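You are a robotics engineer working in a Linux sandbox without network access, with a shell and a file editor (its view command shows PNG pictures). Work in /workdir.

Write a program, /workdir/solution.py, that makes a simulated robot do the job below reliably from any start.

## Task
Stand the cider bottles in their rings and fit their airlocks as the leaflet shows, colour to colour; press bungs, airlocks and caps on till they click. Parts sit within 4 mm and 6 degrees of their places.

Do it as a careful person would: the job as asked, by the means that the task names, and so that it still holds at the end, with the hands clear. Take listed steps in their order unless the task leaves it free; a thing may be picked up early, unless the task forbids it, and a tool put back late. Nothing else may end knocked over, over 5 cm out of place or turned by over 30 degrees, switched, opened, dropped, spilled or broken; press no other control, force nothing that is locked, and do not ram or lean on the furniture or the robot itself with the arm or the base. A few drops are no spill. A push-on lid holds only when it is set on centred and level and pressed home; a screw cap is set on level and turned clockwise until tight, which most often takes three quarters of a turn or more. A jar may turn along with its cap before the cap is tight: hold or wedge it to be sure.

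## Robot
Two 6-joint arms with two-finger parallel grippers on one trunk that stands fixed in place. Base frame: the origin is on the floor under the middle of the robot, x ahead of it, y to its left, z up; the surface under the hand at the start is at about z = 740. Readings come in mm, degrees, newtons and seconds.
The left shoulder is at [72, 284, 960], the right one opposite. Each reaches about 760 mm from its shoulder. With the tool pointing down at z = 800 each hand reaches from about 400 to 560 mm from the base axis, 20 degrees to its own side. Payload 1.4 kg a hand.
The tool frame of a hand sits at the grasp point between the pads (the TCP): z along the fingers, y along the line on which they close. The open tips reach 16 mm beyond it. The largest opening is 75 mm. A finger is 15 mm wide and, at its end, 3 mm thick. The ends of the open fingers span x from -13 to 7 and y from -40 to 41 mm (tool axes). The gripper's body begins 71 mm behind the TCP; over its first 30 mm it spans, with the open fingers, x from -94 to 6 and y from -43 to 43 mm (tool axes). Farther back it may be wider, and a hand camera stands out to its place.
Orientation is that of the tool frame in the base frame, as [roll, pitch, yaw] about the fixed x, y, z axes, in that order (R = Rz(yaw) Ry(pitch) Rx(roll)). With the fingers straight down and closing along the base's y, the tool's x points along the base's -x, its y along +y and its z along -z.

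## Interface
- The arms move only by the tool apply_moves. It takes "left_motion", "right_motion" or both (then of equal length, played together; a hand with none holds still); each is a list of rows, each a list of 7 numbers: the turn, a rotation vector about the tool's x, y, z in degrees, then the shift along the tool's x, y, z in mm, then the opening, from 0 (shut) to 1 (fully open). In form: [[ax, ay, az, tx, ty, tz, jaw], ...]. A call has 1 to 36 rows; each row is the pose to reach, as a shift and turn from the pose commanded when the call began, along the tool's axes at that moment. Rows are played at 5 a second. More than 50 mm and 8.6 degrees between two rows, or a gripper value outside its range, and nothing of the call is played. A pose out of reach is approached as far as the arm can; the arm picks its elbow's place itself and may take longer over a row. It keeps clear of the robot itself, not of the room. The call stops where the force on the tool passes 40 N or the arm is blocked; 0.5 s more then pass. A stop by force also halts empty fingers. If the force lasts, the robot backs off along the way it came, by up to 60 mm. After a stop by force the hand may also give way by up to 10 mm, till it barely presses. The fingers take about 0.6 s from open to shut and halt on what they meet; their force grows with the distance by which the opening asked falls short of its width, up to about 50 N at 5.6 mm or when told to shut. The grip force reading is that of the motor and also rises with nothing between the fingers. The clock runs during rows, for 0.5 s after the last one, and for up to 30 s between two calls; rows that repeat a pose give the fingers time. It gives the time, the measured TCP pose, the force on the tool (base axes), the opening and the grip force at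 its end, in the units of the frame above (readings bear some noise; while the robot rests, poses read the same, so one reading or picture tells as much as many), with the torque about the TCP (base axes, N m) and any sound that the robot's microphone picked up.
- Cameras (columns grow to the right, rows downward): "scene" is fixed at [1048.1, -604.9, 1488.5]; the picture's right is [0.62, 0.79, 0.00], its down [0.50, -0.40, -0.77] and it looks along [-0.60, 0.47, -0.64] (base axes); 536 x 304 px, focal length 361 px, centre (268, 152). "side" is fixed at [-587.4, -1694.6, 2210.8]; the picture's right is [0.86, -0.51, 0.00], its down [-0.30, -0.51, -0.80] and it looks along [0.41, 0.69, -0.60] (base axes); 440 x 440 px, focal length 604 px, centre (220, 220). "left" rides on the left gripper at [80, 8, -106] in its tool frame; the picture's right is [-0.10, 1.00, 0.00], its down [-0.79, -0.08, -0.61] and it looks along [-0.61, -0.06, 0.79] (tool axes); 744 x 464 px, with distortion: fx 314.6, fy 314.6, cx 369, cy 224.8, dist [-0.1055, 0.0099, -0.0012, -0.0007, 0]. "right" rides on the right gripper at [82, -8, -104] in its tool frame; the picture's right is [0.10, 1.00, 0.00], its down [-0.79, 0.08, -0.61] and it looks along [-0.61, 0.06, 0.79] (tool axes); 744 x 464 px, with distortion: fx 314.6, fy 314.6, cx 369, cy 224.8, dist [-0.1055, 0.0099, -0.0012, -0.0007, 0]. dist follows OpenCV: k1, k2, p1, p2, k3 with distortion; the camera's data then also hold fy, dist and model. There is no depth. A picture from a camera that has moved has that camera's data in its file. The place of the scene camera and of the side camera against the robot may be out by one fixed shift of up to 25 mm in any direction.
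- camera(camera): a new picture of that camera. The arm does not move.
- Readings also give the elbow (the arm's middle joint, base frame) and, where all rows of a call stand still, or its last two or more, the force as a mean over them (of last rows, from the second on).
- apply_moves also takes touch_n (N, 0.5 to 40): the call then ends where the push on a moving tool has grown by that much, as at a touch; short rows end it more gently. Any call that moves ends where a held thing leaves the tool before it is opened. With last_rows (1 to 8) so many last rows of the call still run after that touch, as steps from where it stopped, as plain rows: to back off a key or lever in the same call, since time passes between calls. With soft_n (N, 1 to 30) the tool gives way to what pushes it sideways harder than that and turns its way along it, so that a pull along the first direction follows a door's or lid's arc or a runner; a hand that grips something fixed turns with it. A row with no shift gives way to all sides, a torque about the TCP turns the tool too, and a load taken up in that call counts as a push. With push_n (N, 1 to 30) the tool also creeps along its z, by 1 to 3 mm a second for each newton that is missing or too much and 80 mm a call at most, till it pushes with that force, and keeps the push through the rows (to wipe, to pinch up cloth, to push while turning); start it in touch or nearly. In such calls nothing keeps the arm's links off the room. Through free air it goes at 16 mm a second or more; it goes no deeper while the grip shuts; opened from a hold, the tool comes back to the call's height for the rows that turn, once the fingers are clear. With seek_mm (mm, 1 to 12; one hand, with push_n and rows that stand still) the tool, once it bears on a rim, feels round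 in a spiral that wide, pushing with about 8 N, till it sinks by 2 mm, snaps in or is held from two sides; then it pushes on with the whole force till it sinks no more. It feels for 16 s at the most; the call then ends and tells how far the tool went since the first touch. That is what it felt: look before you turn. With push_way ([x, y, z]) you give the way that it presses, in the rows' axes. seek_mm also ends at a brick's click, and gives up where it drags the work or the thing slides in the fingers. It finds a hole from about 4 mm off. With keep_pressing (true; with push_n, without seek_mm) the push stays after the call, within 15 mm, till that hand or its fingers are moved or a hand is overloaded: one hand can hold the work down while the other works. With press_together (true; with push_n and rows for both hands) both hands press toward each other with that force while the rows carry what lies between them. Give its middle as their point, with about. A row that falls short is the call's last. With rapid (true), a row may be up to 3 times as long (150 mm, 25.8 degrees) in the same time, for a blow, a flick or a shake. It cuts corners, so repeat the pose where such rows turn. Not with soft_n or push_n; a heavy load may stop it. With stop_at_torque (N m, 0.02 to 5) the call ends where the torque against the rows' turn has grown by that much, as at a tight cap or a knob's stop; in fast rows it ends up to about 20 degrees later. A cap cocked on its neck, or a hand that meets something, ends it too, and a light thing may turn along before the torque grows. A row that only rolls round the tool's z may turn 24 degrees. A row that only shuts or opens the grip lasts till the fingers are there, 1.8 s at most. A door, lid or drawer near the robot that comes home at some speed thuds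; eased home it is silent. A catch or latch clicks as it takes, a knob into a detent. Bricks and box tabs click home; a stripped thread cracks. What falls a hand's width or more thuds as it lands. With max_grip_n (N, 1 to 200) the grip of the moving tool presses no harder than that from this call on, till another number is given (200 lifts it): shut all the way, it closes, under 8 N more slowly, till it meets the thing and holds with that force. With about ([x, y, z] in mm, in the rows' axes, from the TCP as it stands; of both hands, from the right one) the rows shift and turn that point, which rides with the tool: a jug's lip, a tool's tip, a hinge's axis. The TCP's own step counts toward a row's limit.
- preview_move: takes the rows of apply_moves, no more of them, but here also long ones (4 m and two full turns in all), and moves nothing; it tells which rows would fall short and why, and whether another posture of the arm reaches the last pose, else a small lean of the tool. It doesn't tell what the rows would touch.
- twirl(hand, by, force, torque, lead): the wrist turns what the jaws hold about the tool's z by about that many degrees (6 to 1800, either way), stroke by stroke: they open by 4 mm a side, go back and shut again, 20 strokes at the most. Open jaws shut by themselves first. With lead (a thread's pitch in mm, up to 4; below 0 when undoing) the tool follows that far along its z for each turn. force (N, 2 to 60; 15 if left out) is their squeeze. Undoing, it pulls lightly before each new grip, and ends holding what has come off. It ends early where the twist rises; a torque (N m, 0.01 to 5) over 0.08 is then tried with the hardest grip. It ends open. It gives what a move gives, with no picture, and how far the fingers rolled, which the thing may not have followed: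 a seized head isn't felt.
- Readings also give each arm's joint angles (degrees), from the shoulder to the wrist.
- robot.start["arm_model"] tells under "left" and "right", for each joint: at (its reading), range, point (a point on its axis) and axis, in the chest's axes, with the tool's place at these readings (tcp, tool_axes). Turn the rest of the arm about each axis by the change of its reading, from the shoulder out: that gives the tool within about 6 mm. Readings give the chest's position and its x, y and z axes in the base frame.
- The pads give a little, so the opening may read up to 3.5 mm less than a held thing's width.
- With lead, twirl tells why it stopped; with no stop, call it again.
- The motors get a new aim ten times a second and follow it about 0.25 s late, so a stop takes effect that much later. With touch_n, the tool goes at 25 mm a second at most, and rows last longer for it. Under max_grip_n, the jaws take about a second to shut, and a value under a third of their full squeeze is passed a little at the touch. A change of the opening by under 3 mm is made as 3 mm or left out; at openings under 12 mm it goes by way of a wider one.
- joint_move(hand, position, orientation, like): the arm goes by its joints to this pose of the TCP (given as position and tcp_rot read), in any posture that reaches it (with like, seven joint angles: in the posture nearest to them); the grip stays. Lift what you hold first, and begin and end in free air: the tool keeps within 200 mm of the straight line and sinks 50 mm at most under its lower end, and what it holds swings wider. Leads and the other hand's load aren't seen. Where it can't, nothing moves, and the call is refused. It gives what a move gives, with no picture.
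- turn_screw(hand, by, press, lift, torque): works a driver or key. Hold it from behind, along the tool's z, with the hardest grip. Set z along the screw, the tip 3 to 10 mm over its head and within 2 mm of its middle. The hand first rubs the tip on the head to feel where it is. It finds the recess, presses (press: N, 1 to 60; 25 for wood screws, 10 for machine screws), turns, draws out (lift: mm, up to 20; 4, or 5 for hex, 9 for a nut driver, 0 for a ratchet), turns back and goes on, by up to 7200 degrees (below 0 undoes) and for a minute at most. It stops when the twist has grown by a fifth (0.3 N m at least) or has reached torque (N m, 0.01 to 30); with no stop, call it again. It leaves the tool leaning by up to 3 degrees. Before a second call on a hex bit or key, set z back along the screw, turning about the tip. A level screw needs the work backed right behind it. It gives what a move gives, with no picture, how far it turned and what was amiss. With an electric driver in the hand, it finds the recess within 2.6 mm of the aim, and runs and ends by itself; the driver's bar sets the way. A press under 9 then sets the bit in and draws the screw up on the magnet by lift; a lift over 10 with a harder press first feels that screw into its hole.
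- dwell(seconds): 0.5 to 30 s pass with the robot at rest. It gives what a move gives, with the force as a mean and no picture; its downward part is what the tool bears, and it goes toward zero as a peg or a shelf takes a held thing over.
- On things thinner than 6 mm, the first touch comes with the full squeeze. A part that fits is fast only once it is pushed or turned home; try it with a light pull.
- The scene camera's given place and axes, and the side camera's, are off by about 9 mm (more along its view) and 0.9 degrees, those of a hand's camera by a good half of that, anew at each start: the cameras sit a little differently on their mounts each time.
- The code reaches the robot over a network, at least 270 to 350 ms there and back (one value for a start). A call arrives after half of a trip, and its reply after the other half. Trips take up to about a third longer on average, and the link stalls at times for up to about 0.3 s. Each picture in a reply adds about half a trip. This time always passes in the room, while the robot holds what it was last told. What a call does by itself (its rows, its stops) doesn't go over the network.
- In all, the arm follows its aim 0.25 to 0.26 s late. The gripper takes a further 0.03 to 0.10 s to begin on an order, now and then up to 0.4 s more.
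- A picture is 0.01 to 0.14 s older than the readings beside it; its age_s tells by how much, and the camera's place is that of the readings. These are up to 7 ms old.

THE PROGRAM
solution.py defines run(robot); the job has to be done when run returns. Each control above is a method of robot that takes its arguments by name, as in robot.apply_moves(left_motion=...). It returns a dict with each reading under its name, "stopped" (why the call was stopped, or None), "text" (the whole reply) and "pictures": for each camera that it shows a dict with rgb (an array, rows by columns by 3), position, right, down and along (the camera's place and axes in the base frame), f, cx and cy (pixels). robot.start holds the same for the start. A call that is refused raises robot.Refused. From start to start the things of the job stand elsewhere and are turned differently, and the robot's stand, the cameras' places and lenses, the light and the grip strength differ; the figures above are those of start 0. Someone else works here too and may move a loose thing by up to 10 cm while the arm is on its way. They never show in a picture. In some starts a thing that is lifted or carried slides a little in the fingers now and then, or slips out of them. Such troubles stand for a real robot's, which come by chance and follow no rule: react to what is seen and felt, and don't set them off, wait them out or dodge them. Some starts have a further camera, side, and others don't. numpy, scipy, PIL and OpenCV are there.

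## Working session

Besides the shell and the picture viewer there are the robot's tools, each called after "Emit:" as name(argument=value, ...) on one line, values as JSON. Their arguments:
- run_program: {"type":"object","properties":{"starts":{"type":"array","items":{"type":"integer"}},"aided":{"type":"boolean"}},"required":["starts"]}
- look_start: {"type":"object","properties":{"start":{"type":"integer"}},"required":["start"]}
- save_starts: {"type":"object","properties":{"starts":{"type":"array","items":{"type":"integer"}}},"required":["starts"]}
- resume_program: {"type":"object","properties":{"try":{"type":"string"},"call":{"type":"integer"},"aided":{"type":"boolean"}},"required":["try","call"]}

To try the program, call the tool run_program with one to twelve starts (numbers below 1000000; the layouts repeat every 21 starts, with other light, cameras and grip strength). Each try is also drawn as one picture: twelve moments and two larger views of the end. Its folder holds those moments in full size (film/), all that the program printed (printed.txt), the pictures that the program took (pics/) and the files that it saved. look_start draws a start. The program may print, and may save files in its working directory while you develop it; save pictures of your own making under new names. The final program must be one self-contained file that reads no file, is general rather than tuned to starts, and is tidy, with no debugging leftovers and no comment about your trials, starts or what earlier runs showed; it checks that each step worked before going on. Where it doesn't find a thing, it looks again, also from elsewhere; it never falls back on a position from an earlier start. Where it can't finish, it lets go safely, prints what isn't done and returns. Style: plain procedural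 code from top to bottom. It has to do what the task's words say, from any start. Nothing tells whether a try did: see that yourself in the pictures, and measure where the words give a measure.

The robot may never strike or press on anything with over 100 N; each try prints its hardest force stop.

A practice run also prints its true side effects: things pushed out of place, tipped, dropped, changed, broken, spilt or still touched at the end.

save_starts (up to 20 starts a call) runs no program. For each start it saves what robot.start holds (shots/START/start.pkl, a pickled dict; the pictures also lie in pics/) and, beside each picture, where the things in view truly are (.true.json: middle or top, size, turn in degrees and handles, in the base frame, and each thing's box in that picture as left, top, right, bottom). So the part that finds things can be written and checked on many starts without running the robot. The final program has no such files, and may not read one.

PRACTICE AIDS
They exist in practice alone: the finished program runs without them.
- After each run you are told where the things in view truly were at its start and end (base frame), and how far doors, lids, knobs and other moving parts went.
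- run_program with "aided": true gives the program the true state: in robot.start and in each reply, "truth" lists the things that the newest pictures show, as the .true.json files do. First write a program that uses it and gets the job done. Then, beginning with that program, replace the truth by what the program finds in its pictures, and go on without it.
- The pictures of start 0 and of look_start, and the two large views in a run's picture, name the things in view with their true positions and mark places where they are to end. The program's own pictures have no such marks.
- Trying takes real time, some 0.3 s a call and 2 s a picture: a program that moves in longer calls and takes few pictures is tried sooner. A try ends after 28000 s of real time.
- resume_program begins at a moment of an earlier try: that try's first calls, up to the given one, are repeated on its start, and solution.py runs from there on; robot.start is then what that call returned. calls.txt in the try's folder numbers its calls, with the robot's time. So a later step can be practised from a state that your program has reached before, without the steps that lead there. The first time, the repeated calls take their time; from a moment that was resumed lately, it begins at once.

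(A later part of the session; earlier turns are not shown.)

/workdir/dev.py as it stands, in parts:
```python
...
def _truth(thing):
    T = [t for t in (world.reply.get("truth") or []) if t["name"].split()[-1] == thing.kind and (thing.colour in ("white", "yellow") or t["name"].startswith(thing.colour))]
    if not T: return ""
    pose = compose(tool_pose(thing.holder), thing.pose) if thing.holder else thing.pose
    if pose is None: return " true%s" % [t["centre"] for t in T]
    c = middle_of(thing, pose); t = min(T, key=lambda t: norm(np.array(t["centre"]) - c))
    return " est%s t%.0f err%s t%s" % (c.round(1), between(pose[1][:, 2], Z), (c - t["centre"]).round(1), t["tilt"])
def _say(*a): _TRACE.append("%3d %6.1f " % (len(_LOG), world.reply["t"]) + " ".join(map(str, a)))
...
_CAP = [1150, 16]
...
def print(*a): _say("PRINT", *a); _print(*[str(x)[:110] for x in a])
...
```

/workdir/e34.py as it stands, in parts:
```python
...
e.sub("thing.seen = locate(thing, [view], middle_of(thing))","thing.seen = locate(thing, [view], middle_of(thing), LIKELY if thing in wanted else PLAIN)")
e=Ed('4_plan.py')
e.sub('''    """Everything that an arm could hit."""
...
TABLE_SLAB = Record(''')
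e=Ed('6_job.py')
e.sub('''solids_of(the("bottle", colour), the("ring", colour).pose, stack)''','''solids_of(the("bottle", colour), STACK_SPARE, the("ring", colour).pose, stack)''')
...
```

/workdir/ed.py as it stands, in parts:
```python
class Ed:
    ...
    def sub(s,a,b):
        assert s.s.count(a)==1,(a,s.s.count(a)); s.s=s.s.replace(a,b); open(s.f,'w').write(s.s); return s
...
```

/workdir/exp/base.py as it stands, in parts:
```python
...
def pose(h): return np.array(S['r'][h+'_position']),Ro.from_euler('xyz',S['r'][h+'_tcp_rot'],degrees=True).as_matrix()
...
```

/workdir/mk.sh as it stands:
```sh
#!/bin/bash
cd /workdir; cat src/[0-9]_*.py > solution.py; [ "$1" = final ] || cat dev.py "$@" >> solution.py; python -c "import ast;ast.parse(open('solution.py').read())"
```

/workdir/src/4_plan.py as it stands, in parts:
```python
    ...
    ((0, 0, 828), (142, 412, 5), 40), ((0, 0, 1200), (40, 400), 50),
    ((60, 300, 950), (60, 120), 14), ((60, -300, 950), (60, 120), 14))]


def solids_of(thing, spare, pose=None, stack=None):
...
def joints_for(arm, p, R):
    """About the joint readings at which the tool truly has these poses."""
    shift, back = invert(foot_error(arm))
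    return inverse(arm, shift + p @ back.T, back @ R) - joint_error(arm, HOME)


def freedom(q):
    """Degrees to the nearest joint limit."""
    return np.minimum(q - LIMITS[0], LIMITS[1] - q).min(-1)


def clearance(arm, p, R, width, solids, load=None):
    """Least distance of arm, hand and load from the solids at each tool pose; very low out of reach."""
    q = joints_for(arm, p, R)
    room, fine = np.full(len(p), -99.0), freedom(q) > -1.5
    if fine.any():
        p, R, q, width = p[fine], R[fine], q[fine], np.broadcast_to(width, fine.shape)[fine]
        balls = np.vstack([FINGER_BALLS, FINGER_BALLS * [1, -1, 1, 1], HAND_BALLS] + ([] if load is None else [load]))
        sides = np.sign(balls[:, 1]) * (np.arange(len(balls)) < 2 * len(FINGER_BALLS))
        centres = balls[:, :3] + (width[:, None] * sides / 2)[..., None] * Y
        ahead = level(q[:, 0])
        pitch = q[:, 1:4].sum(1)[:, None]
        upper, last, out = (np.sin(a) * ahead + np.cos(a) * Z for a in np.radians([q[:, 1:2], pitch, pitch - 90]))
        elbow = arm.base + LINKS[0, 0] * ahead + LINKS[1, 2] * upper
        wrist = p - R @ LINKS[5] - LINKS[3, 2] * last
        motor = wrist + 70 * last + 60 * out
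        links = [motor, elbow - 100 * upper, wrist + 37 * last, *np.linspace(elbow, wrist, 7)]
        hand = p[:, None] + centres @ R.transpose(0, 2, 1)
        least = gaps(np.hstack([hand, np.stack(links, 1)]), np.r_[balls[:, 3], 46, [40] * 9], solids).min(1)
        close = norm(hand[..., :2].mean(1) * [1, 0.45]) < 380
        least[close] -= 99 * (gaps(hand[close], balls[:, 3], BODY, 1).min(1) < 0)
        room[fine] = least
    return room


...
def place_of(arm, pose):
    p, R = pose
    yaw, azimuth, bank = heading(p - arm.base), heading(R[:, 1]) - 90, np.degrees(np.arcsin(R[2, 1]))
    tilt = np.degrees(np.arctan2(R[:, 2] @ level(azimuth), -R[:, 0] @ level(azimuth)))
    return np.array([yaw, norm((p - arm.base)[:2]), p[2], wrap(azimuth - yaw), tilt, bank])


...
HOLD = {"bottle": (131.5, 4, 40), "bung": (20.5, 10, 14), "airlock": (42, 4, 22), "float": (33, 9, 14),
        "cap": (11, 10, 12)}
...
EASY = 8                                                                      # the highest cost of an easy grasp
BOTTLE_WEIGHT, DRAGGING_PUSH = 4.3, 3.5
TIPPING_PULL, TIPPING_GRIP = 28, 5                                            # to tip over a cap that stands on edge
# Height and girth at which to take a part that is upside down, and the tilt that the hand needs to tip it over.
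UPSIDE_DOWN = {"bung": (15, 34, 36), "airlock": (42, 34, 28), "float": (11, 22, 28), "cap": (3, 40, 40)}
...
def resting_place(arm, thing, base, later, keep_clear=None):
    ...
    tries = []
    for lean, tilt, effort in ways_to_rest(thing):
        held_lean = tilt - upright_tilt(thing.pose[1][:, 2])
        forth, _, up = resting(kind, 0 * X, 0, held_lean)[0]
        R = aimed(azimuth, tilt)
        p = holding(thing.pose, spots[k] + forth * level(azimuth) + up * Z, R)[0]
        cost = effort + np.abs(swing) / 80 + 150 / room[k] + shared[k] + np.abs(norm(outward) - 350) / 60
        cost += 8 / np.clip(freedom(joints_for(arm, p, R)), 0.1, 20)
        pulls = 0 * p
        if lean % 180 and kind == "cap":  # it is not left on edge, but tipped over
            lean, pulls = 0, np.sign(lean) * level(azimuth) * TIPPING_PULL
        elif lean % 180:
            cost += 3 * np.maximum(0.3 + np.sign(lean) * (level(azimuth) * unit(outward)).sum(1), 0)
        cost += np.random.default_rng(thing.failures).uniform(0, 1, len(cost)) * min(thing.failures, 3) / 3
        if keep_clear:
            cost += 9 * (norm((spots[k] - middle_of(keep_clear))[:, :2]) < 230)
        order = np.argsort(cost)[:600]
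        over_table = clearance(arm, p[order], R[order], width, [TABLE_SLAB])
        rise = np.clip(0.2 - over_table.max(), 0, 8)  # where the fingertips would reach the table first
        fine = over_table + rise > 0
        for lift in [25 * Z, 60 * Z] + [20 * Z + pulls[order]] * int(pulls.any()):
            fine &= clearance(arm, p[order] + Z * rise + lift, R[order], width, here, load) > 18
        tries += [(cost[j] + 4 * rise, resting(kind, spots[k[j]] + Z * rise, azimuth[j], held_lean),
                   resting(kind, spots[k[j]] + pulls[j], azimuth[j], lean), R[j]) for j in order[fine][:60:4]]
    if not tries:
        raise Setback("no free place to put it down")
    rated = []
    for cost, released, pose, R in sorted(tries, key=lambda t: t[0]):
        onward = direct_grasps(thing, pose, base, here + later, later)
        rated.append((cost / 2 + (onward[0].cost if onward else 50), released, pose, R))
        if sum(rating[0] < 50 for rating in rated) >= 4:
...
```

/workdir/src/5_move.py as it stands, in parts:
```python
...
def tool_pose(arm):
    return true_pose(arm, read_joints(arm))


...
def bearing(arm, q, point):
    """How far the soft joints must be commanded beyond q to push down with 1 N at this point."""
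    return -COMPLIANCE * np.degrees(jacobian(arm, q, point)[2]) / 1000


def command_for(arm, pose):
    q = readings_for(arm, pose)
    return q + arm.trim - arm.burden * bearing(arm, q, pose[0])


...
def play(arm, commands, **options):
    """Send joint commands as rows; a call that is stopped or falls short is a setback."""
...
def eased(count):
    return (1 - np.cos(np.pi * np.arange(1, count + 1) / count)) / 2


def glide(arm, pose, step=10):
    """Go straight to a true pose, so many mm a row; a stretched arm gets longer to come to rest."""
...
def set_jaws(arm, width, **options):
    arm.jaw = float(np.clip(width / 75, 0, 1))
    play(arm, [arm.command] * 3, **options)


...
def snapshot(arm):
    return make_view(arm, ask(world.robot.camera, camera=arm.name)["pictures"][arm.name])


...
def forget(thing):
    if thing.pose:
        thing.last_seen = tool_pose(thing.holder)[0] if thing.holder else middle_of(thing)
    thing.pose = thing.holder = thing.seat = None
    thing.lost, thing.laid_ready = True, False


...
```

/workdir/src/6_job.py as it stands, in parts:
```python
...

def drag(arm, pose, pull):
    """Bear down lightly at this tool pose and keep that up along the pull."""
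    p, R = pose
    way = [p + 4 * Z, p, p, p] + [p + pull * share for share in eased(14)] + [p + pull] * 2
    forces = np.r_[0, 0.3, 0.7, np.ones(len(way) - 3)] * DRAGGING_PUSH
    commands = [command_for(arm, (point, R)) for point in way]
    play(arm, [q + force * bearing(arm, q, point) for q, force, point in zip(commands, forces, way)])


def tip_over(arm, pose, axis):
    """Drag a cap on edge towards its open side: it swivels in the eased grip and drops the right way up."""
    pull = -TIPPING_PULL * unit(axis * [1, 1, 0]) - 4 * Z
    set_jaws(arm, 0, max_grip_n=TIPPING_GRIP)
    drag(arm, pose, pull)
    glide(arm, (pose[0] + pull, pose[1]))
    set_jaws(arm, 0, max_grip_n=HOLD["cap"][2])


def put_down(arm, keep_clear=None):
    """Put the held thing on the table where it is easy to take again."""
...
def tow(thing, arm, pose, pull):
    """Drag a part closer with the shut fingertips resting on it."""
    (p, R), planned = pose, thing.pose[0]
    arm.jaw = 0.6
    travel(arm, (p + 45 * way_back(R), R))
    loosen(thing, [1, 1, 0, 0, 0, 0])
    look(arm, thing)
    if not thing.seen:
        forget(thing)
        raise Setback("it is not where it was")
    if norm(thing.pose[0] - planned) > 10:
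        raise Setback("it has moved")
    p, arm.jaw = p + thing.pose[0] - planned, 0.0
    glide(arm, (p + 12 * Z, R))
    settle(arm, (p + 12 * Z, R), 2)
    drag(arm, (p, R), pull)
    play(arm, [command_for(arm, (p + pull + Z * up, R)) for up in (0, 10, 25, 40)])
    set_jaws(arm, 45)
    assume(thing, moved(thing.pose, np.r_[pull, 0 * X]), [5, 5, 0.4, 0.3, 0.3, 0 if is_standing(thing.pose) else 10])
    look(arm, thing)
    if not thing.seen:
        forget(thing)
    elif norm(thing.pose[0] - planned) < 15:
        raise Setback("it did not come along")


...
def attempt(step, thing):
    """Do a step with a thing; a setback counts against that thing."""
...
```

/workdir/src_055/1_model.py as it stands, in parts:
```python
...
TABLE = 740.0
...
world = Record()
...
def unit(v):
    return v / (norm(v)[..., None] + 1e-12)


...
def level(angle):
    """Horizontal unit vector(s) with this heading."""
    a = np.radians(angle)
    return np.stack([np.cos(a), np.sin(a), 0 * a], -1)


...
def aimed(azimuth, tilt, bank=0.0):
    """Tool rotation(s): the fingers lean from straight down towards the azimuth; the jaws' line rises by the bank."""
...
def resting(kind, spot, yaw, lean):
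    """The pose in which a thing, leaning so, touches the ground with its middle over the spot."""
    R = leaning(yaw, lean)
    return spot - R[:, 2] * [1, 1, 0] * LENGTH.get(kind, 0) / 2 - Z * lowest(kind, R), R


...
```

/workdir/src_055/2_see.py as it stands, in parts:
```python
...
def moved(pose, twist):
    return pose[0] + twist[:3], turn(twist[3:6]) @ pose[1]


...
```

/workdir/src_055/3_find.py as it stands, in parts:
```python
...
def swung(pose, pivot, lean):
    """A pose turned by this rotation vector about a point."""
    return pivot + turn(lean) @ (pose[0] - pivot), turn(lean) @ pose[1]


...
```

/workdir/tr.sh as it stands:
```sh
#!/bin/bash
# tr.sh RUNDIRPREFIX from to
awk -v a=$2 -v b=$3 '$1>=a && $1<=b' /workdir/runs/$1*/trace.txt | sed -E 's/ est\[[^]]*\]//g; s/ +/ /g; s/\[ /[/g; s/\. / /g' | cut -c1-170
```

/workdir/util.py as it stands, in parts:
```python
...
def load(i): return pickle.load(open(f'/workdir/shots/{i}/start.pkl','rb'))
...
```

```bash
cd /workdir; grep -l "robot's body" runs/*/printed.txt; ./tr.sh 062_start363642 40 54; python - <<'E'
import pickle,numpy as np
s,L=pickle.load(open('runs/062_start363642/log.pkl','rb'))
for i,(kw,r) in enumerate(L):
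    if 'out of reach' in r.get('text','') :
        t=r['text']; k=t.index('out of reach')
        print(i,t[max(0,k-120):k+260].replace('\n',' | '))
        print('   ',r['right_position'],r['right_joint angles'],r['right_elbow'],r['left_position'],r['left_joint angles'])
E
```

```text
runs/024_start3/printed.txt
 41 102.0 locate flo-w None true[[599.0, 64.0, 762.0], [691.0, -13.0, 762.0], [610.0, -109.0, 762.0]]
 41 102.0 locate flo-w None true[[599.0, 64.0, 762.0], [691.0, -13.0, 762.0], [610.0, -109.0, 762.0]]
 41 102.0 locate flo-w None true[[599.0, 64.0, 762.0], [691.0, -13.0, 762.0], [610.0, -109.0, 762.0]]
 41 102.0 look cap-r[1.00 n42 s1.3] t180 err[1.4 -1 -0.1] t0
 43 105.8 settle miss[0.4 0.7 0.1] trim[-0 0 0 -0.2 0 -0.2]
 44 108.6 set_jaws w39.4 f15.3
 45 110.9 put_down right 
 46 110.9 locate flo-w None true[[599.0, 64.0, 762.0], [691.0, -13.0, 762.0], [610.0, -109.0, 762.0]]
 46 110.9 look cap-r[0.99 n74 s0.7] t179 err[0.5 -0.5 -0.5] t0
 49 130.6 look cap-r[0.99 n84 s2.5] t99 err[2.4 -0.8 1.6] t81
 50 133.1 settle miss[-0.1 0.7 0.3] trim[0 0 0 0 0 0.]
 51 135.1 set_jaws w39.4 f7.2
 52 139.2 PRINT red cap: out of reach
 52 139.2 recover 
 53 140.2 PRINT drawing back: out of reach
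 53 140.2 put_down right 
 54 140.2 find_slid None t98 err[1.6 -1.3 -2.4] t135
 54 140.2 look cap-r UNSEEN[0.58 n52 s4.7] t98 err[1.6 -1.3 -2.4] t135
51 rce: 5.5 | right_joint angles: [76.1, 68.2, 0.0, 56.5, 55.6, 121.9, -79.5] | right_elbow: [124.0, -43.1, 1057.9] | right hand out of reach, approached as far as the arm can: row 16 (row 16: the arm would meet the robot's body; short by 3.0 mm and 0.0 degrees) | right joints allow a turn about the tool's z of: [110.0, 0.0] | chest position: [0.1, 0.0, 959.9] | chest axes: [[1.0, 0.0, 0.0], 
    [299.1, 147.2, 775.4] [76.1, 68.2, 0.0, 56.5, 55.6, 121.9, -79.5] [124.0, -43.1, 1057.9] [267.5, 443.8, 1101.8] [-34.2, -14.6, 0.0, 90.3, 75.8, 91.0, 0.8]
52 rce: 6.0 | right_joint angles: [76.1, 68.2, 0.0, 56.4, 55.7, 121.7, -79.5] | right_elbow: [124.0, -43.1, 1057.9] | right hand out of reach, approached as far as the arm can: row 1 (row 1: the arm would meet the robot's body; short by 4.0 mm and 0.0 degrees) | right joints allow a turn about the tool's z of: [110.0, 0.0] | chest position: [0.1, 0.0, 959.9] | chest axes: [[1.0, 0.0, 0.0], [0
    [298.7, 147.4, 775.4] [76.1, 68.2, 0.0, 56.4, 55.7, 121.7, -79.5] [124.0, -43.1, 1057.9] [267.5, 443.8, 1101.8] [-34.2, -14.6, 0.0, 90.3, 75.8, 91.0, 0.8]
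91 ce: 14.7 | right_joint angles: [76.1, 67.9, 0.0, 57.3, 55.8, 123.5, -79.1] | right_elbow: [123.0, -42.9, 1059.1] | right hand out of reach, approached as far as the arm can: row 17 (row 17: the arm would meet the robot's body; short by 4.0 mm and 0.0 degrees) | right joints allow a turn about the tool's z of: [110.0, 0.0] | chest position: [0.1, 0.0, 959.9] | chest axes: [[1.0, 0.0, 0.0], 
    [301.1, 142.9, 778.7] [76.1, 67.9, 0.0, 57.3, 55.8, 123.5, -79.1] [123.0, -42.9, 1059.1] [267.2, 443.4, 1101.9] [-34.2, -14.6, 0.0, 90.3, 75.8, 90.9, 0.7]
92 ce: 14.4 | right_joint angles: [76.1, 68.0, 0.0, 56.9, 56.1, 123.3, -79.1] | right_elbow: [123.0, -42.9, 1059.1] | right hand out of reach, approached as far as the arm can: row 1 (row 1: the arm would meet the robot's body; short by 4.0 mm and 0.0 degrees) | right joints allow a turn about the tool's z of: [110.0, 0.0] | chest position: [0.1, 0.0, 959.9] | chest axes: [[1.0, 0.0, 0.0], [0
    [300.6, 143.3, 778.7] [76.1, 68.0, 0.0, 56.9, 56.1, 123.3, -79.1] [123.0, -42.9, 1059.1] [267.2, 443.4, 1101.9] [-34.2, -14.6, 0.0, 90.3, 75.8, 90.9, 0.7]
119 rce: 7.0 | right_joint angles: [75.7, 68.0, 0.0, 56.6, 55.8, 119.9, -79.8] | right_elbow: [124.9, -42.9, 1058.9] | right hand out of reach, approached as far as the arm can: row 16 (row 16: the arm would meet the robot's body; short by 4.0 mm and 0.0 degrees) | right joints allow a turn about the tool's z of: [110.0, 0.0] | chest position: [0.0, 0.0, 959.9] | chest axes: [[1.0, 0.0, 0.0001
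    [297.9, 145.8, 772.2] [75.7, 68.0, 0.0, 56.6, 55.8, 119.9, -79.8] [124.9, -42.9, 1058.9] [267.2, 443.3, 1101.9] [-34.2, -14.6, 0.0, 90.3, 75.8, 90.9, 0.7]
120 rce: 6.7 | right_joint angles: [75.7, 68.0, 0.0, 56.6, 55.8, 119.5, -79.8] | right_elbow: [124.9, -42.9, 1058.9] | right hand out of reach, approached as far as the arm can: row 1 (row 1: the arm would meet the robot's body; short by 4.0 mm and 0.0 degrees) | right joints allow a turn about the tool's z of: [110.0, 0.0] | chest position: [0.0, 0.0, 959.9] | chest axes: [[1.0, 0.0, 0.0001],
    [297.3, 146.2, 771.6] [75.7, 68.0, 0.0, 56.6, 55.8, 119.5, -79.8] [124.9, -42.9, 1058.9] [267.2, 443.3, 1101.9] [-34.2, -14.6, 0.0, 90.3, 75.8, 90.9, 0.7]
130 rce: 7.0 | right_joint angles: [76.0, 67.9, 0.0, 56.1, 56.4, 119.4, -79.2] | right_elbow: [124.1, -43.0, 1059.0] | right hand out of reach, approached as far as the arm can: row 17 (row 17: the arm would meet the robot's body; short by 4.0 mm and 0.0 degrees) | right joints allow a turn about the tool's z of: [110.0, 0.0] | chest position: [0.1, 0.0, 959.9] | chest axes: [[1.0, 0.0, 0.0], 
    [294.3, 148.3, 774.5] [76.0, 67.9, 0.0, 56.1, 56.4, 119.4, -79.2] [124.1, -43.0, 1059.0] [267.2, 443.3, 1101.9] [-34.2, -14.6, 0.0, 90.3, 75.8, 90.9, 0.7]
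131 rce: 6.8 | right_joint angles: [76.0, 67.9, 0.0, 56.0, 56.5, 119.4, -79.2] | right_elbow: [124.1, -43.0, 1059.0] | right hand out of reach, approached as far as the arm can: row 2 (row 2: the arm would meet the robot's body; short by 14.0 mm and 0.0 degrees) | right joints allow a turn about the tool's z of: [110.0, 0.0] | chest position: [0.1, 0.0, 959.9] | chest axes: [[1.0, 0.0, 0.0], [
    [294.2, 148.4, 774.7] [76.0, 67.9, 0.0, 56.0, 56.5, 119.4, -79.2] [124.1, -43.0, 1059.0] [267.2, 443.3, 1101.9] [-34.2, -14.6, 0.0, 90.3, 75.8, 90.9, 0.7]
145 rce: 0.0 | right_joint angles: [76.5, 65.9, 0.0, 54.7, 60.7, 121.8, -78.5] | right_elbow: [121.0, -46.0, 1068.1] | right hand out of reach, approached as far as the arm can: row 4 (row 4: the arm would meet the robot's body; short by 5.0 mm and 0.0 degrees) | right joints allow a turn about the tool's z of: [60.0, 0.0] | chest position: [0.1, 0.0, 959.9] | chest axes: [[1.0, 0.0, 0.0], [0.
    [295.4, 146.9, 802.9] [76.5, 65.9, 0.0, 54.7, 60.7, 121.8, -78.5] [121.0, -46.0, 1068.1] [267.2, 443.3, 1101.9] [-34.2, -14.6, 0.0, 90.3, 75.8, 90.9, 0.7]
146 rce: 0.0 | right_joint angles: [76.5, 65.8, 0.0, 54.6, 60.7, 121.8, -78.5] | right_elbow: [121.0, -46.0, 1068.1] | right hand out of reach, approached as far as the arm can: row 1 (row 1: the arm would meet the robot's body; short by 4.0 mm and 0.0 degrees) | right joints allow a turn about the tool's z of: [60.0, 0.0] | chest position: [0.1, 0.0, 959.9] | chest axes: [[1.0, 0.0, 0.0], [0.
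    [295.4, 147.0, 802.9] [76.5, 65.8, 0.0, 54.6, 60.7, 121.8, -78.5] [121.0, -46.0, 1068.1] [267.2, 443.3, 1101.9] [-34.2, -14.6, 0.0, 90.3, 75.8, 90.9, 0.7]
```

```bash
cd /workdir; python - <<'E'
import pickle,numpy as np,glob
for f in sorted(glob.glob('runs/061_*/log.pkl')+glob.glob('runs/060_*/log.pkl')+glob.glob('runs/059_*/log.pkl')+glob.glob('runs/058_*/log.pkl')):
    s,L=pickle.load(open(f,'rb'))
    l=[r['left_joint angles'][0] for kw,r in L if 'left_joint angles' in r]; rr=[r['right_joint angles'][0] for kw,r in L if 'right_joint angles' in r]
    print(f[5:22], 'start',s['left_joint angles'][0],s['right_joint angles'][0],'max',max(l),max(rr),'min',min(l),min(rr))
E
grep -n "def new_world" -A32 src/2_see.py
```

```text
061_start129341/l start -42.4 -24.1 max 66.5 44.1 min -49.5 -85.4
061_start165022/l start -59.7 52.9 max 44.6 44.3 min -130.1 -80.7
061_start326213/l start -22.1 11.6 max 72.2 61.2 min -44.3 -83.0
061_start453304/l start 25.2 -27.9 max 52.5 58.2 min -47.7 -44.7
061_start511269/l start 32.2 -36.2 max 66.4 56.0 min -44.4 -44.7
061_start528312/l start 46.4 8.8 max 59.0 61.5 min -44.1 -44.7
061_start814969/l start 39.8 23.2 max 72.0 54.4 min -44.3 -44.6
061_start891030/l start 54.0 -11.7 max 73.3 62.7 min -44.2 -62.8
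061_start967362/l start 44.2 24.2 max 67.9 60.1 min -44.4 -44.5
5:def new_world(robot):
6-    """Set up both arms and all things of the job, none of them found yet."""
7-    world.robot, world.clicks, world.leaflet, world.table = robot, 0, None, None
8-    world.arms = [Record(name=name, base=np.array([60, side * 300, 960.0]), side=side, slot=k * ERRORS,
9-                         errors=ERROR_MEAN.copy(), last_q=None, trim=np.zeros(6), jaw=1.0, load=None, burden=0.0,
10-                         parked=False, gains=1.0)
11-                  for k, (name, side) in enumerate((("left", 1), ("right", -1)))]
12-    names = [(kind, colour) for kind in ("ring", "bottle", "bung", "cap", "airlock") for colour in COLOURS]
13-    names += [("rack", "yellow")] + [("float", "white")] * 3
14-    world.things = [Record(kind=kind, colour=colour, slot=2 * ERRORS + 6 * k, pose=None, holder=None, squash=0.0,
15-                           stack=[kind], seat=None, fitted=False, failures=0, laid_ready=False, seen=None,
16-                           last_seen=None, lost=False, propped=False, ends_known=True, safe_at=0 * X, nudge=0.0)
17-                    for k, (kind, colour) in enumerate(names)]
18-    world.cov = np.zeros((2 * ERRORS + 6 * len(names),) * 2)
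19-    take_readings(robot.start)
20-    for arm in world.arms:
21-        root = np.eye(ERRORS)
22-        root[FOOT, OFFSET][:3] = -jacobian(arm, HOME, forward(arm, HOME)[0])[:3]
23-        own = slice(arm.slot, arm.slot + ERRORS)
24-        world.cov[own, own] = root * ERROR_SIGMA ** 2 @ root.T
25-        arm.command = read_joints(arm)
26-        arm.mount = compose(invert(arm.reading), given_pose(robot.start["pictures"][arm.name]))
27-        arm.gains = colour_gains(make_view(arm, robot.start["pictures"][arm.name]))
28-
29-
30-def the(kind, colour):
31-    return next(t for t in world.things if t.kind == kind and t.colour == colour)
32-
33-
34-def slots(thing):
35-    return slice(thing.slot, thing.slot + 6)
36-
37-
```

```bash
cd /workdir; cat ed.py; python - <<'E'
from ed import Ed
e=Ed('4_plan.py')
e.sub('''    room, fine = np.full(len(p), -99.0), freedom(q) > -1.5
''','''    room, fine = np.full(len(p), -99.0), (freedom(q) > -1.5) & (arm.side * q[:, 0] > -INWARD)
''')
e.sub('''    ((60, 300, 950), (60, 120), 14), ((60, -300, 950), (60, 120), 14))]
''','''    ((60, 300, 950), (60, 120), 14), ((60, -300, 950), (60, 120), 14))]
INWARD = 73  # how far an arm may swing across before its elbow comes near the trunk
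''')
e.sub('''BOTTLE_WEIGHT, DRAGGING_PUSH = 4.3, 3.5
TIPPING_PULL, TIPPING_GRIP = 28, 5                                            # to tip over a cap that stands on edge
''','''BOTTLE_WEIGHT, DRAGGING_PUSH = 4.3, 3.5
TIPPING_SWING, TIPPING_PULL, TIPPING_GRIP = 70, 16, 4                         # to tip over a cap that stands on edge
''')
e.sub('''        pulls = 0 * p
        if lean % 180 and kind == "cap":  # it is not left on edge, but tipped over
            lean, pulls = 0, np.sign(lean) * level(azimuth) * TIPPING_PULL
        elif lean % 180:
''','''        pulls, way = 0 * p, [(p + 25 * Z, R), (p + 60 * Z, R)]
        if lean % 180 and kind == "cap":  # it is not left on edge, but tipped over
            side, lean = np.sign(lean), 0
            pulls = side * level(azimuth) * TIPPING_PULL
            way += [(p + 20 * Z + pulls * share, aimed(azimuth, tilt + side * TIPPING_SWING * share))
                    for share in (0.5, 1)]
            cost += 8 / np.clip(freedom(joints_for(arm, *way[-1])), 0.1, 20)
        elif lean % 180:
''')
e.sub('''        for lift in [25 * Z, 60 * Z] + [20 * Z + pulls[order]] * int(pulls.any()):
            fine &= clearance(arm, p[order] + Z * rise + lift, R[order], width, here, load) > 18
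''','''        for points, turns in way:
            fine &= clearance(arm, points[order] + Z * rise, turns[order], width, here, load) > 18
''')
e=Ed('6_job.py')
e.sub('''def drag(arm, pose, pull):
    """Bear down lightly at this tool pose and keep that up along the pull."""
    p, R = pose
    way = [p + 4 * Z, p, p, p] + [p + pull * share for share in eased(14)] + [p + pull] * 2
    forces = np.r_[0, 0.3, 0.7, np.ones(len(way) - 3)] * DRAGGING_PUSH
    commands = [command_for(arm, (point, R)) for point in way]
    play(arm, [q + force * bearing(arm, q, point) for q, force, point in zip(commands, forces, way)])


def tip_over(arm, pose, axis):
    """Drag a cap on edge towards its open side: it swivels in the eased grip and drops the right way up."""
    pull = -TIPPING_PULL * unit(axis * [1, 1, 0]) - 4 * Z
    set_jaws(arm, 0, max_grip_n=TIPPING_GRIP)
    drag(arm, pose, pull)
    glide(arm, (pose[0] + pull, pose[1]))
    set_jaws(arm, 0, max_grip_n=HOLD["cap"][2])
''','''def drag(arm, way):
    """Bear down lightly at the first of these tool poses and keep that up through the others."""
    way = [(way[0][0] + 4 * Z, way[0][1]), way[0], way[0], *way, way[-1], way[-1]]
    forces = np.r_[0, 0.3, 0.7, np.ones(len(way) - 3)] * DRAGGING_PUSH
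    commands = [command_for(arm, pose) for pose in way]
    play(arm, [q + force * bearing(arm, q, pose[0]) for q, force, pose in zip(commands, forces, way)])


def tip_over(arm, pose, axis):
    """Right a cap on edge: the hand leans round it in an eased grip while it bears on the table, then swings back."""
    pivot, forth = pose[0] + pose[1][:, 2] * HOLD["cap"][1], -unit(axis * [1, 1, 0])
    arc = [moved(swung(pose, pivot, np.cross(forth, Z) * TIPPING_SWING * share), np.r_[forth * TIPPING_PULL * share, 0 * X])
           for share in np.r_[0, eased(24)]]
    set_jaws(arm, 0, max_grip_n=TIPPING_GRIP)
    drag(arm, arc)
    glide(arm, (arc[-1][0] + 10 * Z, arc[-1][1]))
    glide(arm, (pose[0] + forth * TIPPING_PULL + 10 * Z, pose[1]))
    glide(arm, (pose[0] + forth * TIPPING_PULL - 9 * Z, pose[1]), 3)
    set_jaws(arm, 0, max_grip_n=HOLD["cap"][2])
''')
e.sub('''    drag(arm, (p, R), pull)
''','''    drag(arm, [(p + pull * share, R) for share in np.r_[0, eased(14)]])
''')
E
grep -n "def moved" -A6 src/2_see.py
```

```text
class Ed:
    def __init__(s,f): s.f='/workdir/src/'+f; s.s=open(s.f).read()
    def sub(s,a,b):
        assert s.s.count(a)==1,(a,s.s.count(a)); s.s=s.s.replace(a,b); open(s.f,'w').write(s.s); return s
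    def span(s,a,b,new):
        i=s.s.index(a); j=s.s.index(b,i) if b else len(s.s); s.s=s.s[:i]+new+s.s[j:]; open(s.f,'w').write(s.s); return s
92:def moved(pose, twist):
93-    return pose[0] + twist[:3], turn(twist[3:6]) @ pose[1]
94-
95-
96-def absorb(view, match):
97-    """Take a match into the filter."""
98-    gain = world.cov @ match.A.T
```

```bash
cd /workdir; cat > stress_flip3.py <<'E'
# ======== practice only: turn each cap over and back, without fitting anything
_ends0, _tip0, _drag0, _glide0 = ends_agree, tip_over, drag, glide
_n, _in = [0], [0]
def _peek(arm, label):
    snapshot(arm); _say("   TIP", label, "grip", TIPPING_GRIP, "push", DRAGGING_PUSH, "f", world.reply[arm.name + "_finger_force"], "w", arm.width, "tilt", place_of(arm, tool_pose(arm))[3:5].round(), "z", round(tool_pose(arm)[0][2] - TABLE, 1), _truth(arm.load)[-5:] if arm.load else "gone")
def drag(arm, way):
    _drag0(arm, way)
    if _in[0]: _peek(arm, "dragged")
def glide(arm, pose, step=10):
    _glide0(arm, pose, step)
    if _in[0] and step == 3: _peek(arm, "lowered")
def tip_over(arm, pose, axis):
    _peek(arm, "before"); _in[0] = 1
    try: _tip0(arm, pose, axis)
    finally: _in[0] = 0
def _right(thing, n=3):
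    for _ in range(n):
        if thing.holder: attempt(lambda part: put_down(part.holder), thing)
        elif not thing.pose: return
        elif thing.pose[1][2, 2] > 0.75: return
        else: attempt(relay, thing)
def do_step(kind):
    global ends_agree, TIPPING_GRIP, DRAGGING_PUSH
    for thing in [t for t in world.things if t.kind == "cap" and t.pose]:
        ends_agree = lambda v, t, p: 0 if t is thing else _ends0(v, t, p); _say("STRESS flip"); TIPPING_GRIP, DRAGGING_PUSH = 4, 3.5
        thing.pose = resting("cap", np.r_[thing.pose[0][:2], TABLE], 0, 180)
        _right(thing, 1)
        ends_agree = _ends0; _say("STRESS flipped", _truth(thing)); n = thing.failures; thing.failures = 0
        if not thing.holder: forget(thing); attempt(seek, thing)
        _say("STRESS found", _truth(thing)); was = thing.pose and round(thing.pose[1][2, 2], 1)
        _n[0] += 1; TIPPING_GRIP, DRAGGING_PUSH = ((4, 3.5), (4, 5.5), (7, 5.5))[_n[0] % 3]
        _right(thing, 1)
        print("FLIP", TIPPING_GRIP, DRAGGING_PUSH, n, was, thing.failures, _truth(thing)[-28:])
    return False
_CAP[:] = [600, 30]
E
bash mk.sh stress_flip3.py
```

```text
(no output)
```

Emit:
run_program(starts=[165022,810206,363642,389179], aided=true)

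```text
start 165022: the program ran to its end; ended at 524 s after 204 calls; force stops 0; side effects: none; picture: runs/063_start165022/film.png
truly, at the start (base frame, mm): red trial bottle middle [329.0, 678.0, 812.0], turned 75.0 degrees; airlock float middle [726.0, 338.0, 762.0], turned -26.0 degrees; green trial bottle middle [-4.0, 742.0, 812.0], turned 27.0 degrees; airlock float middle [488.0, 293.0, 762.0], turned 170.0 degrees; blue trial bottle middle [74.0, 649.0, 812.0], turned -171.0 degrees; airlock float middle [388.0, 488.0, 762.0], turned -143.0 degrees; red bung middle [565.0, 44.0, 753.0], turned 175.0 degrees; red airlock middle [415.0, 274.0, 757.0], turned -98.0 degrees; red airlock cap middle [762.0, 189.0, 747.0], turned 41.0 degrees; green bung middle [542.0, 524.0, 753.0], turned 126.0 degrees; green airlock middle [520.0, 426.0, 757.0], turned 73.0 degrees; green airlock cap middle [508.0, 204.0, 747.0], turned 159.0 degrees; blue bung middle [418.0, 106.0, 753.0], turned -105.0 degrees; blue airlock middle [488.0, 600.0, 758.0], turned 126.0 degrees; blue airlock cap middle [484.0, 545.0, 747.0], turned 132.0 degrees
truly, at the end (base frame, mm): 
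FLIP 4 5.5 0 -1.0 0 
FLIP 7 5.5 0 -1.0 0 
FLIP 4 3.5 0 1.0 0 
Not fitted: red bottle, green bottle, blue bottle, red bung, green bung, blue bung, red cap, green cap, blue c
calls 204 pics 74 t 524 cpu 86

start 810206: the program ran to its end; ended at 420 s after 163 calls; force stops 0; side effects: none; picture: runs/063_start810206/film.png
truly, at the start (base frame, mm): red trial bottle middle [421.0, 658.0, 812.0], turned 15.0 degrees; airlock float middle [536.0, 342.0, 762.0], turned -152.0 degrees; green trial bottle middle [555.0, 433.0, 812.0], turned -175.0 degrees; airlock float middle [721.0, -133.0, 762.0], turned -161.0 degrees; blue trial bottle middle [439.0, 491.0, 812.0], turned 1.0 degrees; airlock float middle [300.0, 118.0, 762.0], turned 156.0 degrees; red bung middle [735.0, -84.0, 753.0], turned -80.0 degrees; red airlock middle [620.0, -95.0, 757.0], turned 9.0 degrees; red airlock cap middle [559.0, -305.0, 747.0], turned -27.0 degrees; green bung middle [500.0, -180.0, 753.0], turned 57.0 degrees; green airlock middle [531.0, 110.0, 757.0], turned -131.0 degrees; green airlock cap middle [413.0, -134.0, 747.0], turned 85.0 degrees; blue bung middle [324.0, -59.0, 753.0], turned -131.0 degrees; blue airlock middle [639.0, 232.0, 757.0], turned 22.0 degrees; blue airlock cap middle [271.0, -152.0, 747.0], turned 92.0 degrees; airlock rack middle [560.0, -50.0, 755.0], turned -90.0 degrees
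truly, at the end (base frame, mm): red trial bottle middle [421.0, 658.0, 812.0], turned 15.0 degrees; airlock float middle [536.0, 342.0, 762.0], turned -152.0 degrees; green trial bottle middle [555.0, 433.0, 812.0], turned -175.0 degrees; airlock float middle [721.0, -133.0, 762.0], turned -161.0 degrees; blue trial bottle middle [439.0, 491.0, 812.0], turned 1.0 degrees; airlock float middle [300.0, 118.0, 762.0], turned 156.0 degrees; red bung middle [735.0, -84.0, 753.0], turned -80.0 degrees; red airlock middle [620.0, -95.0, 757.0], turned 9.0 degrees; red airlock cap middle [299.0, 556.0, 747.0], turned -15.0 degrees; green bung middle [500.0, -180.0, 753.0], turned 57.0 degrees; green airlock middle [531.0, 110.0, 757.0], turned -131.0 degrees; green airlock cap middle [471.0, -123.0, 747.0], turned 87.0 degrees; blue bung middle [324.0, -59.0, 753.0], turned -131.0 degrees; blue airlock middle [639.0, 232.0, 757.0], turned 22.0 degrees; blue airlock cap middle [318.0, 425.0, 747.0], turned -136.0 degrees
FLIP 4 5.5 0 -1.0 0 180 err[-4.3 -1.2 -0. ] t180
green cap: it has moved
FLIP 7 5.5 1 1.0 0  ] t0 err[ 0.6  1.1 -0. ] t0
FLIP 4 3.5 0 -1.0 0 9] t0 err[-2.7 -1.6 -0.1] t0
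Not fitted: red bottle, green bottle, blue bottle, red bung, green bung, blue bung, red cap, green cap, blue c
calls 163 pics 57 t 420 cpu 60

start 363642: the program ran to its end; ended at 601 s after 221 calls; force stops 0; side effects: none; picture: runs/063_start363642/film.png
truly, at the start (base frame, mm): red trial bottle middle [300.0, 390.0, 812.0], turned -46.0 degrees; airlock float middle [599.0, 64.0, 762.0], turned -158.0 degrees; green trial bottle middle [401.0, 257.0, 812.0], turned 152.0 degrees; airlock float middle [691.0, -13.0, 762.0], turned 84.0 degrees; blue trial bottle middle [698.0, 323.0, 812.0], turned 107.0 degrees; airlock float middle [610.0, -109.0, 762.0], turned 139.0 degrees; red bung middle [452.0, -256.0, 753.0], turned -89.0 degrees; red airlock middle [652.0, -178.0, 757.0], turned -95.0 degrees; red airlock cap middle [518.0, -227.0, 747.0], turned -147.0 degrees; green bung middle [556.0, -467.0, 753.0], turned -137.0 degrees; green airlock middle [502.0, -369.0, 757.0], turned 85.0 degrees; green airlock cap middle [460.0, -497.0, 747.0], turned 53.0 degrees; blue bung middle [442.0, -347.0, 753.0], turned -4.0 degrees; blue airlock middle [689.0, -285.0, 757.0], turned -83.0 degrees; blue airlock cap middle [299.0, -242.0, 747.0], turned 108.0 degrees; airlock rack middle [598.0, -297.0, 755.0], turned -90.0 degrees
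truly, at the end (base frame, mm): red trial bottle middle [300.0, 390.0, 812.0], turned -46.0 degrees; airlock float middle [599.0, 64.0, 762.0], turned -158.0 degrees; green trial bottle middle [401.0, 257.0, 812.0], turned 152.0 degrees; airlock float middle [691.0, -13.0, 762.0], turned 84.0 degrees; blue trial bottle middle [698.0, 323.0, 812.0], turned 107.0 degrees; airlock float middle [610.0, -109.0, 762.0], turned 139.0 degrees; red bung middle [452.0, -256.0, 753.0], turned -89.0 degrees; red airlock middle [652.0, -178.0, 757.0], turned -95.0 degrees; red airlock cap middle [363.0, 120.0, 760.0], turned -64.0 degrees; green bung middle [556.0, -467.0, 753.0], turned -137.0 degrees; green airlock middle [502.0, -369.0, 757.0], turned 85.0 degrees; green airlock cap middle [301.0, 65.0, 747.0], turned 175.0 degrees; blue bung middle [442.0, -347.0, 753.0], turned -4.0 degrees; blue airlock middle [689.0, -285.0, 757.0], turned -83.0 degrees; blue airlock cap middle [320.0, -78.0, 747.0], turned 104.0 degrees
FLIP 4 5.5 0 -1.0 0  t88 err[ 1.3  0.4 -0.8] t90
FLIP 7 5.5 0 -1.0 0 180 err[-1.5 -0.1  0. ] t180
FLIP 4 3.5 0 -1.0 0 180 err[-0.2 -0.5  0. ] t180
Not fitted: red bottle, green bottle, blue bottle, red bung, green bung, blue bung, red cap, green cap, blue c
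calls 221 pics 72 t 601 cpu 97

start 389179: the program ran to its end; ended at 652 s after 260 calls; force stops 0; side effects: none; picture: runs/063_start389179/film.png
truly, at the start (base frame, mm): red trial bottle middle [254.0, 376.0, 812.0], turned 31.0 degrees; airlock float middle [604.0, -92.0, 762.0], turned -86.0 degrees; green trial bottle middle [430.0, 594.0, 812.0], turned -20.0 degrees; airlock float middle [556.0, 168.0, 762.0], turned 19.0 degrees; blue trial bottle middle [586.0, 613.0, 812.0], turned -75.0 degrees; airlock float middle [474.0, 174.0, 762.0], turned 59.0 degrees; red bung middle [401.0, -42.0, 753.0], turned 84.0 degrees; red airlock middle [432.0, 13.0, 757.0], turned -82.0 degrees; red airlock cap middle [628.0, -162.0, 747.0], turned 27.0 degrees; green bung middle [543.0, -220.0, 753.0], turned 33.0 degrees; green airlock middle [612.0, -4.0, 757.0], turned -33.0 degrees; green airlock cap middle [341.0, 30.0, 747.0], turned -33.0 degrees; blue bung middle [688.0, -75.0, 753.0], turned 176.0 degrees; blue airlock middle [642.0, 153.0, 757.0], turned 104.0 degrees; blue airlock cap middle [580.0, 283.0, 747.0], turned 23.0 degrees; airlock rack middle [547.0, 46.0, 755.0], turned -86.0 degrees
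truly, at the end (base frame, mm): 
red cap: it slipped from the fingers
FLIP 4 5.5 0 -1.0 1  true[[256.0, 593.0, 747.0]]
green cap: stopped in row 1 (left hand): the held thing left the tool; the commanded pose is now the measured 
FLIP 7 5.5 0 -0.8 1  err[ 17.3 -11.8   7.1] t180
FLIP 4 3.5 0 -1.0 0 
Not fitted: red bottle, green bottle, blue bottle, red bung, green bung, blue bung, red cap, green cap, blue c
calls 260 pics 95 t 652 cpu 81
```

```bash
cd /workdir; cp final_055.py solution.py; for r in runs/063_*; do echo $r; grep "TIP\|FLIP\|flipped" $r/trace.txt | sed -E 's/ est\[[^]]*\]//g; s/ +/ /g' | cut -c1-120; done
```

```text
runs/063_start165022
 83 231.4 TIP before grip 4 push 3.5 f 7.5 w 39.5 tilt [ 39. -29.] z 41.1 ] t82
 86 240.4 TIP dragged grip 4 push 3.5 f 5.7 w 39.5 tilt [39. 39.] z 27.7 ] t92
 90 249.6 TIP lowered grip 4 push 3.5 f 6.0 w 39.5 tilt [ 38. -29.] z 24.6 t160
 94 255.1 STRESS flipped t0 err[5.6 4.2 0.1] t180
114 301.0 TIP before grip 4 push 5.5 f 13.6 w 38.8 tilt [ 39. -30.] z 36.1 ] t97
117 310.0 TIP dragged grip 4 push 5.5 f 5.7 w 38.8 tilt [38. 37.] z 21.9 t175
121 319.1 TIP lowered grip 4 push 5.5 f 5.5 w 38.8 tilt [ 39. -31.] z 23.1 t118
125 324.7 PRINT FLIP 4 5.5 0 -1.0 0 
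141 369.1 TIP before grip 4 push 3.5 f 8.0 w 39.1 tilt [ -0. -29.] z 36.4 
144 378.0 TIP dragged grip 4 push 3.5 f 5.8 w 39.1 tilt [-0. 38.] z 23.0 
148 387.2 TIP lowered grip 4 push 3.5 f 5.7 w 39.1 tilt [ -0. -30.] z 24.4 
152 392.8 STRESS flipped 
169 435.6 TIP before grip 7 push 5.5 f 13.5 w 38.8 tilt [ -0. -30.] z 35.6 
172 444.6 TIP dragged grip 7 push 5.5 f 4.5 w 38.0 tilt [ 0. 36.] z 19.2 
176 453.9 TIP lowered grip 7 push 5.5 f 4.7 w 38.0 tilt [ -0. -31.] z 23.5 
180 459.6 PRINT FLIP 7 5.5 0 -1.0 0 
198 507.8 STRESS flipped 
202 515.2 PRINT FLIP 4 3.5 0 1.0 0 
runs/063_start363642
 51 132.6 TIP before grip 4 push 3.5 f 14.7 w 39.0 tilt [-79. -29.] z 36.7 ] t81
 54 141.4 TIP dragged grip 4 push 3.5 f 3.4 w 39.0 tilt [-79. 39.] z 26.2 ] t96
 58 150.7 TIP lowered grip 4 push 3.5 f 2.9 w 39.0 tilt [-77. -29.] z 20.9 t164
 62 156.3 STRESS flipped t0 err[ 2.3 -0.5 0. ] t180
 84 228.6 TIP before grip 4 push 5.5 f 14.9 w 39.4 tilt [ 58. -29.] z 34.9 ] t99
 87 237.6 TIP dragged grip 4 push 5.5 f 4.2 w 39.4 tilt [58. 39.] z 22.5 t166
 91 246.8 TIP lowered grip 4 push 5.5 f 3.5 w 39.4 tilt [ 56. -30.] z 37.6 ] t97
 95 252.2 PRINT FLIP 4 5.5 0 -1.0 0 t88 err[ 1.3 0.4 -0.8] t90
115 307.2 TIP before grip 4 push 3.5 f 16.4 w 38.6 tilt [ 59. -29.] z 36.3 ] t81
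118 316.2 TIP dragged grip 4 push 3.5 f 7.8 w 39.0 tilt [58. 39.] z 24.2 ] t15
122 325.4 TIP lowered grip 4 push 3.5 f 7.1 w 39.0 tilt [ 58. -30.] z 25.8 ] t84
126 330.9 STRESS flipped 
149 404.5 TIP before grip 7 push 5.5 f 14.8 w 38.6 tilt [-59. -30.] z 34.0 ] t97
152 413.5 TIP dragged grip 7 push 5.5 f 7.3 w 39.0 tilt [-58. 37.] z 23.0 t168
156 422.7 TIP lowered grip 7 push 5.5 f 7.1 w 39.0 tilt [-58. -31.] z 23.9 t100
160 428.4 PRINT FLIP 7 5.5 0 -1.0 0 180 err[-1.5 -0.1 0. ] t180
175 470.9 TIP before grip 4 push 3.5 f 15.6 w 38.6 tilt [ 79. -29.] z 34.1 ] t81
178 480.3 TIP dragged grip 4 push 3.5 f 4.9 w 39.4 tilt [78. 40.] z 25.8 t115
182 489.5 TIP lowered grip 4 push 3.5 f 5.3 w 39.4 tilt [ 77. -29.] z 18.6 t175
186 494.9 STRESS flipped t0 err[-0. -0.2 0.1] t180
207 565.5 TIP before grip 4 push 3.5 f 15.9 w 38.6 tilt [ 79. -30.] z 35.6 ] t98
210 574.4 TIP dragged grip 4 push 3.5 f 4.4 w 39.0 tilt [79. 38.] z 24.5 t165
214 583.6 TIP lowered grip 4 push 3.5 f 4.2 w 39.0 tilt [ 78. -32.] z 25.6 ] t99
218 589.6 PRINT FLIP 4 3.5 0 -1.0 0 180 err[-0.2 -0.5 0. ] t180
runs/063_start389179
 50 125.8 TIP before grip 4 push 3.5 f 13.7 w 39.1 tilt [ 20. -29.] z 33.7 ] t81
 53 134.7 TIP dragged grip 4 push 3.5 f 5.1 w 39.1 tilt [19. 39.] z 22.8 ] t81
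 57 143.8 TIP lowered grip 4 push 3.5 f 5.4 w 39.1 tilt [ 18. -30.] z 18.9 t150
 61 149.2 STRESS flipped t0 err[-2.1 0.3 0.1] t180
 83 212.0 TIP before grip 4 push 5.5 f 11.2 w 38.8 tilt [ 58. -30.] z 35.8 ] t98
 86 221.4 TIP dragged grip 4 push 5.5 f 3.9 w 37.6 tilt [58. 38.] z 25.1 t180
 89 230.0 PRINT FLIP 4 5.5 0 -1.0 1 true[[256.0, 593.0, 747.0]]
110 280.7 TIP before grip 4 push 3.5 f 13.7 w 39.1 tilt [ 40. -29.] z 36.6 ] t81
113 289.5 TIP dragged grip 4 push 3.5 f 3.1 w 39.1 tilt [39. 42.] z 25.9 ] t83
117 298.4 TIP lowered grip 4 push 3.5 f 1.8 w 39.1 tilt [ 38. -26.] z 17.0 t173
121 303.7 STRESS flipped t0 err[ 1.6 1.5 -8.9] t147
200 505.1 PRINT FLIP 7 5.5 0 -0.8 1 err[ 17.3 -11.8 7.1] t180
215 543.8 TIP before grip 4 push 3.5 f 11.8 w 38.8 tilt [ 40. -28.] z 34.6 ] t81
218 552.6 TIP dragged grip 4 push 3.5 f 6.3 w 39.1 tilt [39. 40.] z 22.2 ] t19
222 561.9 TIP lowered grip 4 push 3.5 f 6.3 w 39.1 tilt [ 38. -29.] z 36.6 ] t87
226 567.3 STRESS flipped t0 err[0.6 0.4 0. ] t180
247 618.6 TIP before grip 4 push 3.5 f 12.6 w 38.8 tilt [-59. -31.] z 35.1 ] t97
250 627.4 TIP dragged grip 4 push 3.5 f 6.4 w 39.1 tilt [-58. 38.] z 24.1 t168
254 636.5 TIP lowered grip 4 push 3.5 f 5.6 w 38.8 tilt [-58. -32.] z 25.4 t112
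258 642.0 PRINT FLIP 4 3.5 0 -1.0 0 
runs/063_start810206
 51 125.9 TIP before grip 4 push 3.5 f 14.0 w 39.1 tilt [-79. -28.] z 35.8 ] t80
 54 134.6 TIP dragged grip 4 push 3.5 f 5.2 w 38.8 tilt [-79. 40.] z 25.6 ] t91
 58 143.6 TIP lowered grip 4 push 3.5 f 5.1 w 38.8 tilt [-77. -29.] z 20.5 t159
 62 148.9 STRESS flipped 
 84 219.8 TIP before grip 4 push 5.5 f 15.1 w 39.1 tilt [ 58. -30.] z 34.1 ] t98
 87 228.5 TIP dragged grip 4 push 5.5 f 4.7 w 39.4 tilt [58. 38.] z 23.3 t167
 91 237.3 TIP lowered grip 4 push 5.5 f 5.4 w 39.4 tilt [ 57. -31.] z 24.1 t100
 95 242.6 PRINT FLIP 4 5.5 0 -1.0 0 180 err[-4.3 -1.2 -0. ] t180
 99 259.8 STRESS flipped t0 err[ 1.3 0. -0.1] t0
104 277.7 PRINT FLIP 7 5.5 1 1.0 0 ] t0 err[ 0.6 1.1 -0. ] t0
121 327.6 TIP before grip 4 push 3.5 f 15.7 w 39.1 tilt [ 78. -28.] z 34.1 ] t79
124 336.3 TIP dragged grip 4 push 3.5 f 4.0 w 39.4 tilt [77. 41.] z 25.5 ] t87
128 345.2 TIP lowered grip 4 push 3.5 f 3.8 w 39.4 tilt [ 75. -28.] z 17.3 t156
132 350.3 STRESS flipped t0 err[-3.1 -1.4 0.1] t180
150 391.0 TIP before grip 4 push 3.5 f 12.6 w 38.8 tilt [ 58. -30.] z 34.5 ] t98
153 399.7 TIP dragged grip 4 push 3.5 f 2.3 w 38.1 tilt [57. 39.] z 25.8 ] t92
157 408.5 TIP lowered grip 4 push 3.5 f 2.4 w 38.1 tilt [ 55. -30.] z 18.9 ] t24
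161 413.6 PRINT FLIP 4 3.5 0 -1.0 0 9] t0 err[-2.7 -1.6 -0.1] t0
```

```bash
cd /workdir; python - <<'E'
from ed import Ed
e=Ed('6_job.py')
e.sub('''    arc = [moved(swung(pose, pivot, np.cross(forth, Z) * TIPPING_SWING * share), np.r_[forth * TIPPING_PULL * share, 0 * X])
           for share in np.r_[0, eased(24)]]
''','''    pulls, swings = np.r_[np.linspace(0, 0.5, 8), np.linspace(0.5, 1, 24)], np.r_[np.zeros(8), eased(24)]
    arc = [moved(swung(pose, pivot, np.cross(forth, Z) * swing), np.r_[forth * pull, 0 * X])
           for pull, swing in zip(pulls * TIPPING_PULL, swings * TIPPING_SWING)]
''')
Ed('4_plan.py').sub('70, 16, 4 ','70, 40, 4 ')
E
sed -i 's/((4, 3.5), (4, 5.5), (7, 5.5))/((2, 3.5), (4, 4.5), (2.5, 2.5))/' stress_flip3.py; bash mk.sh stress_flip3.py
```

```text
(no output)
```

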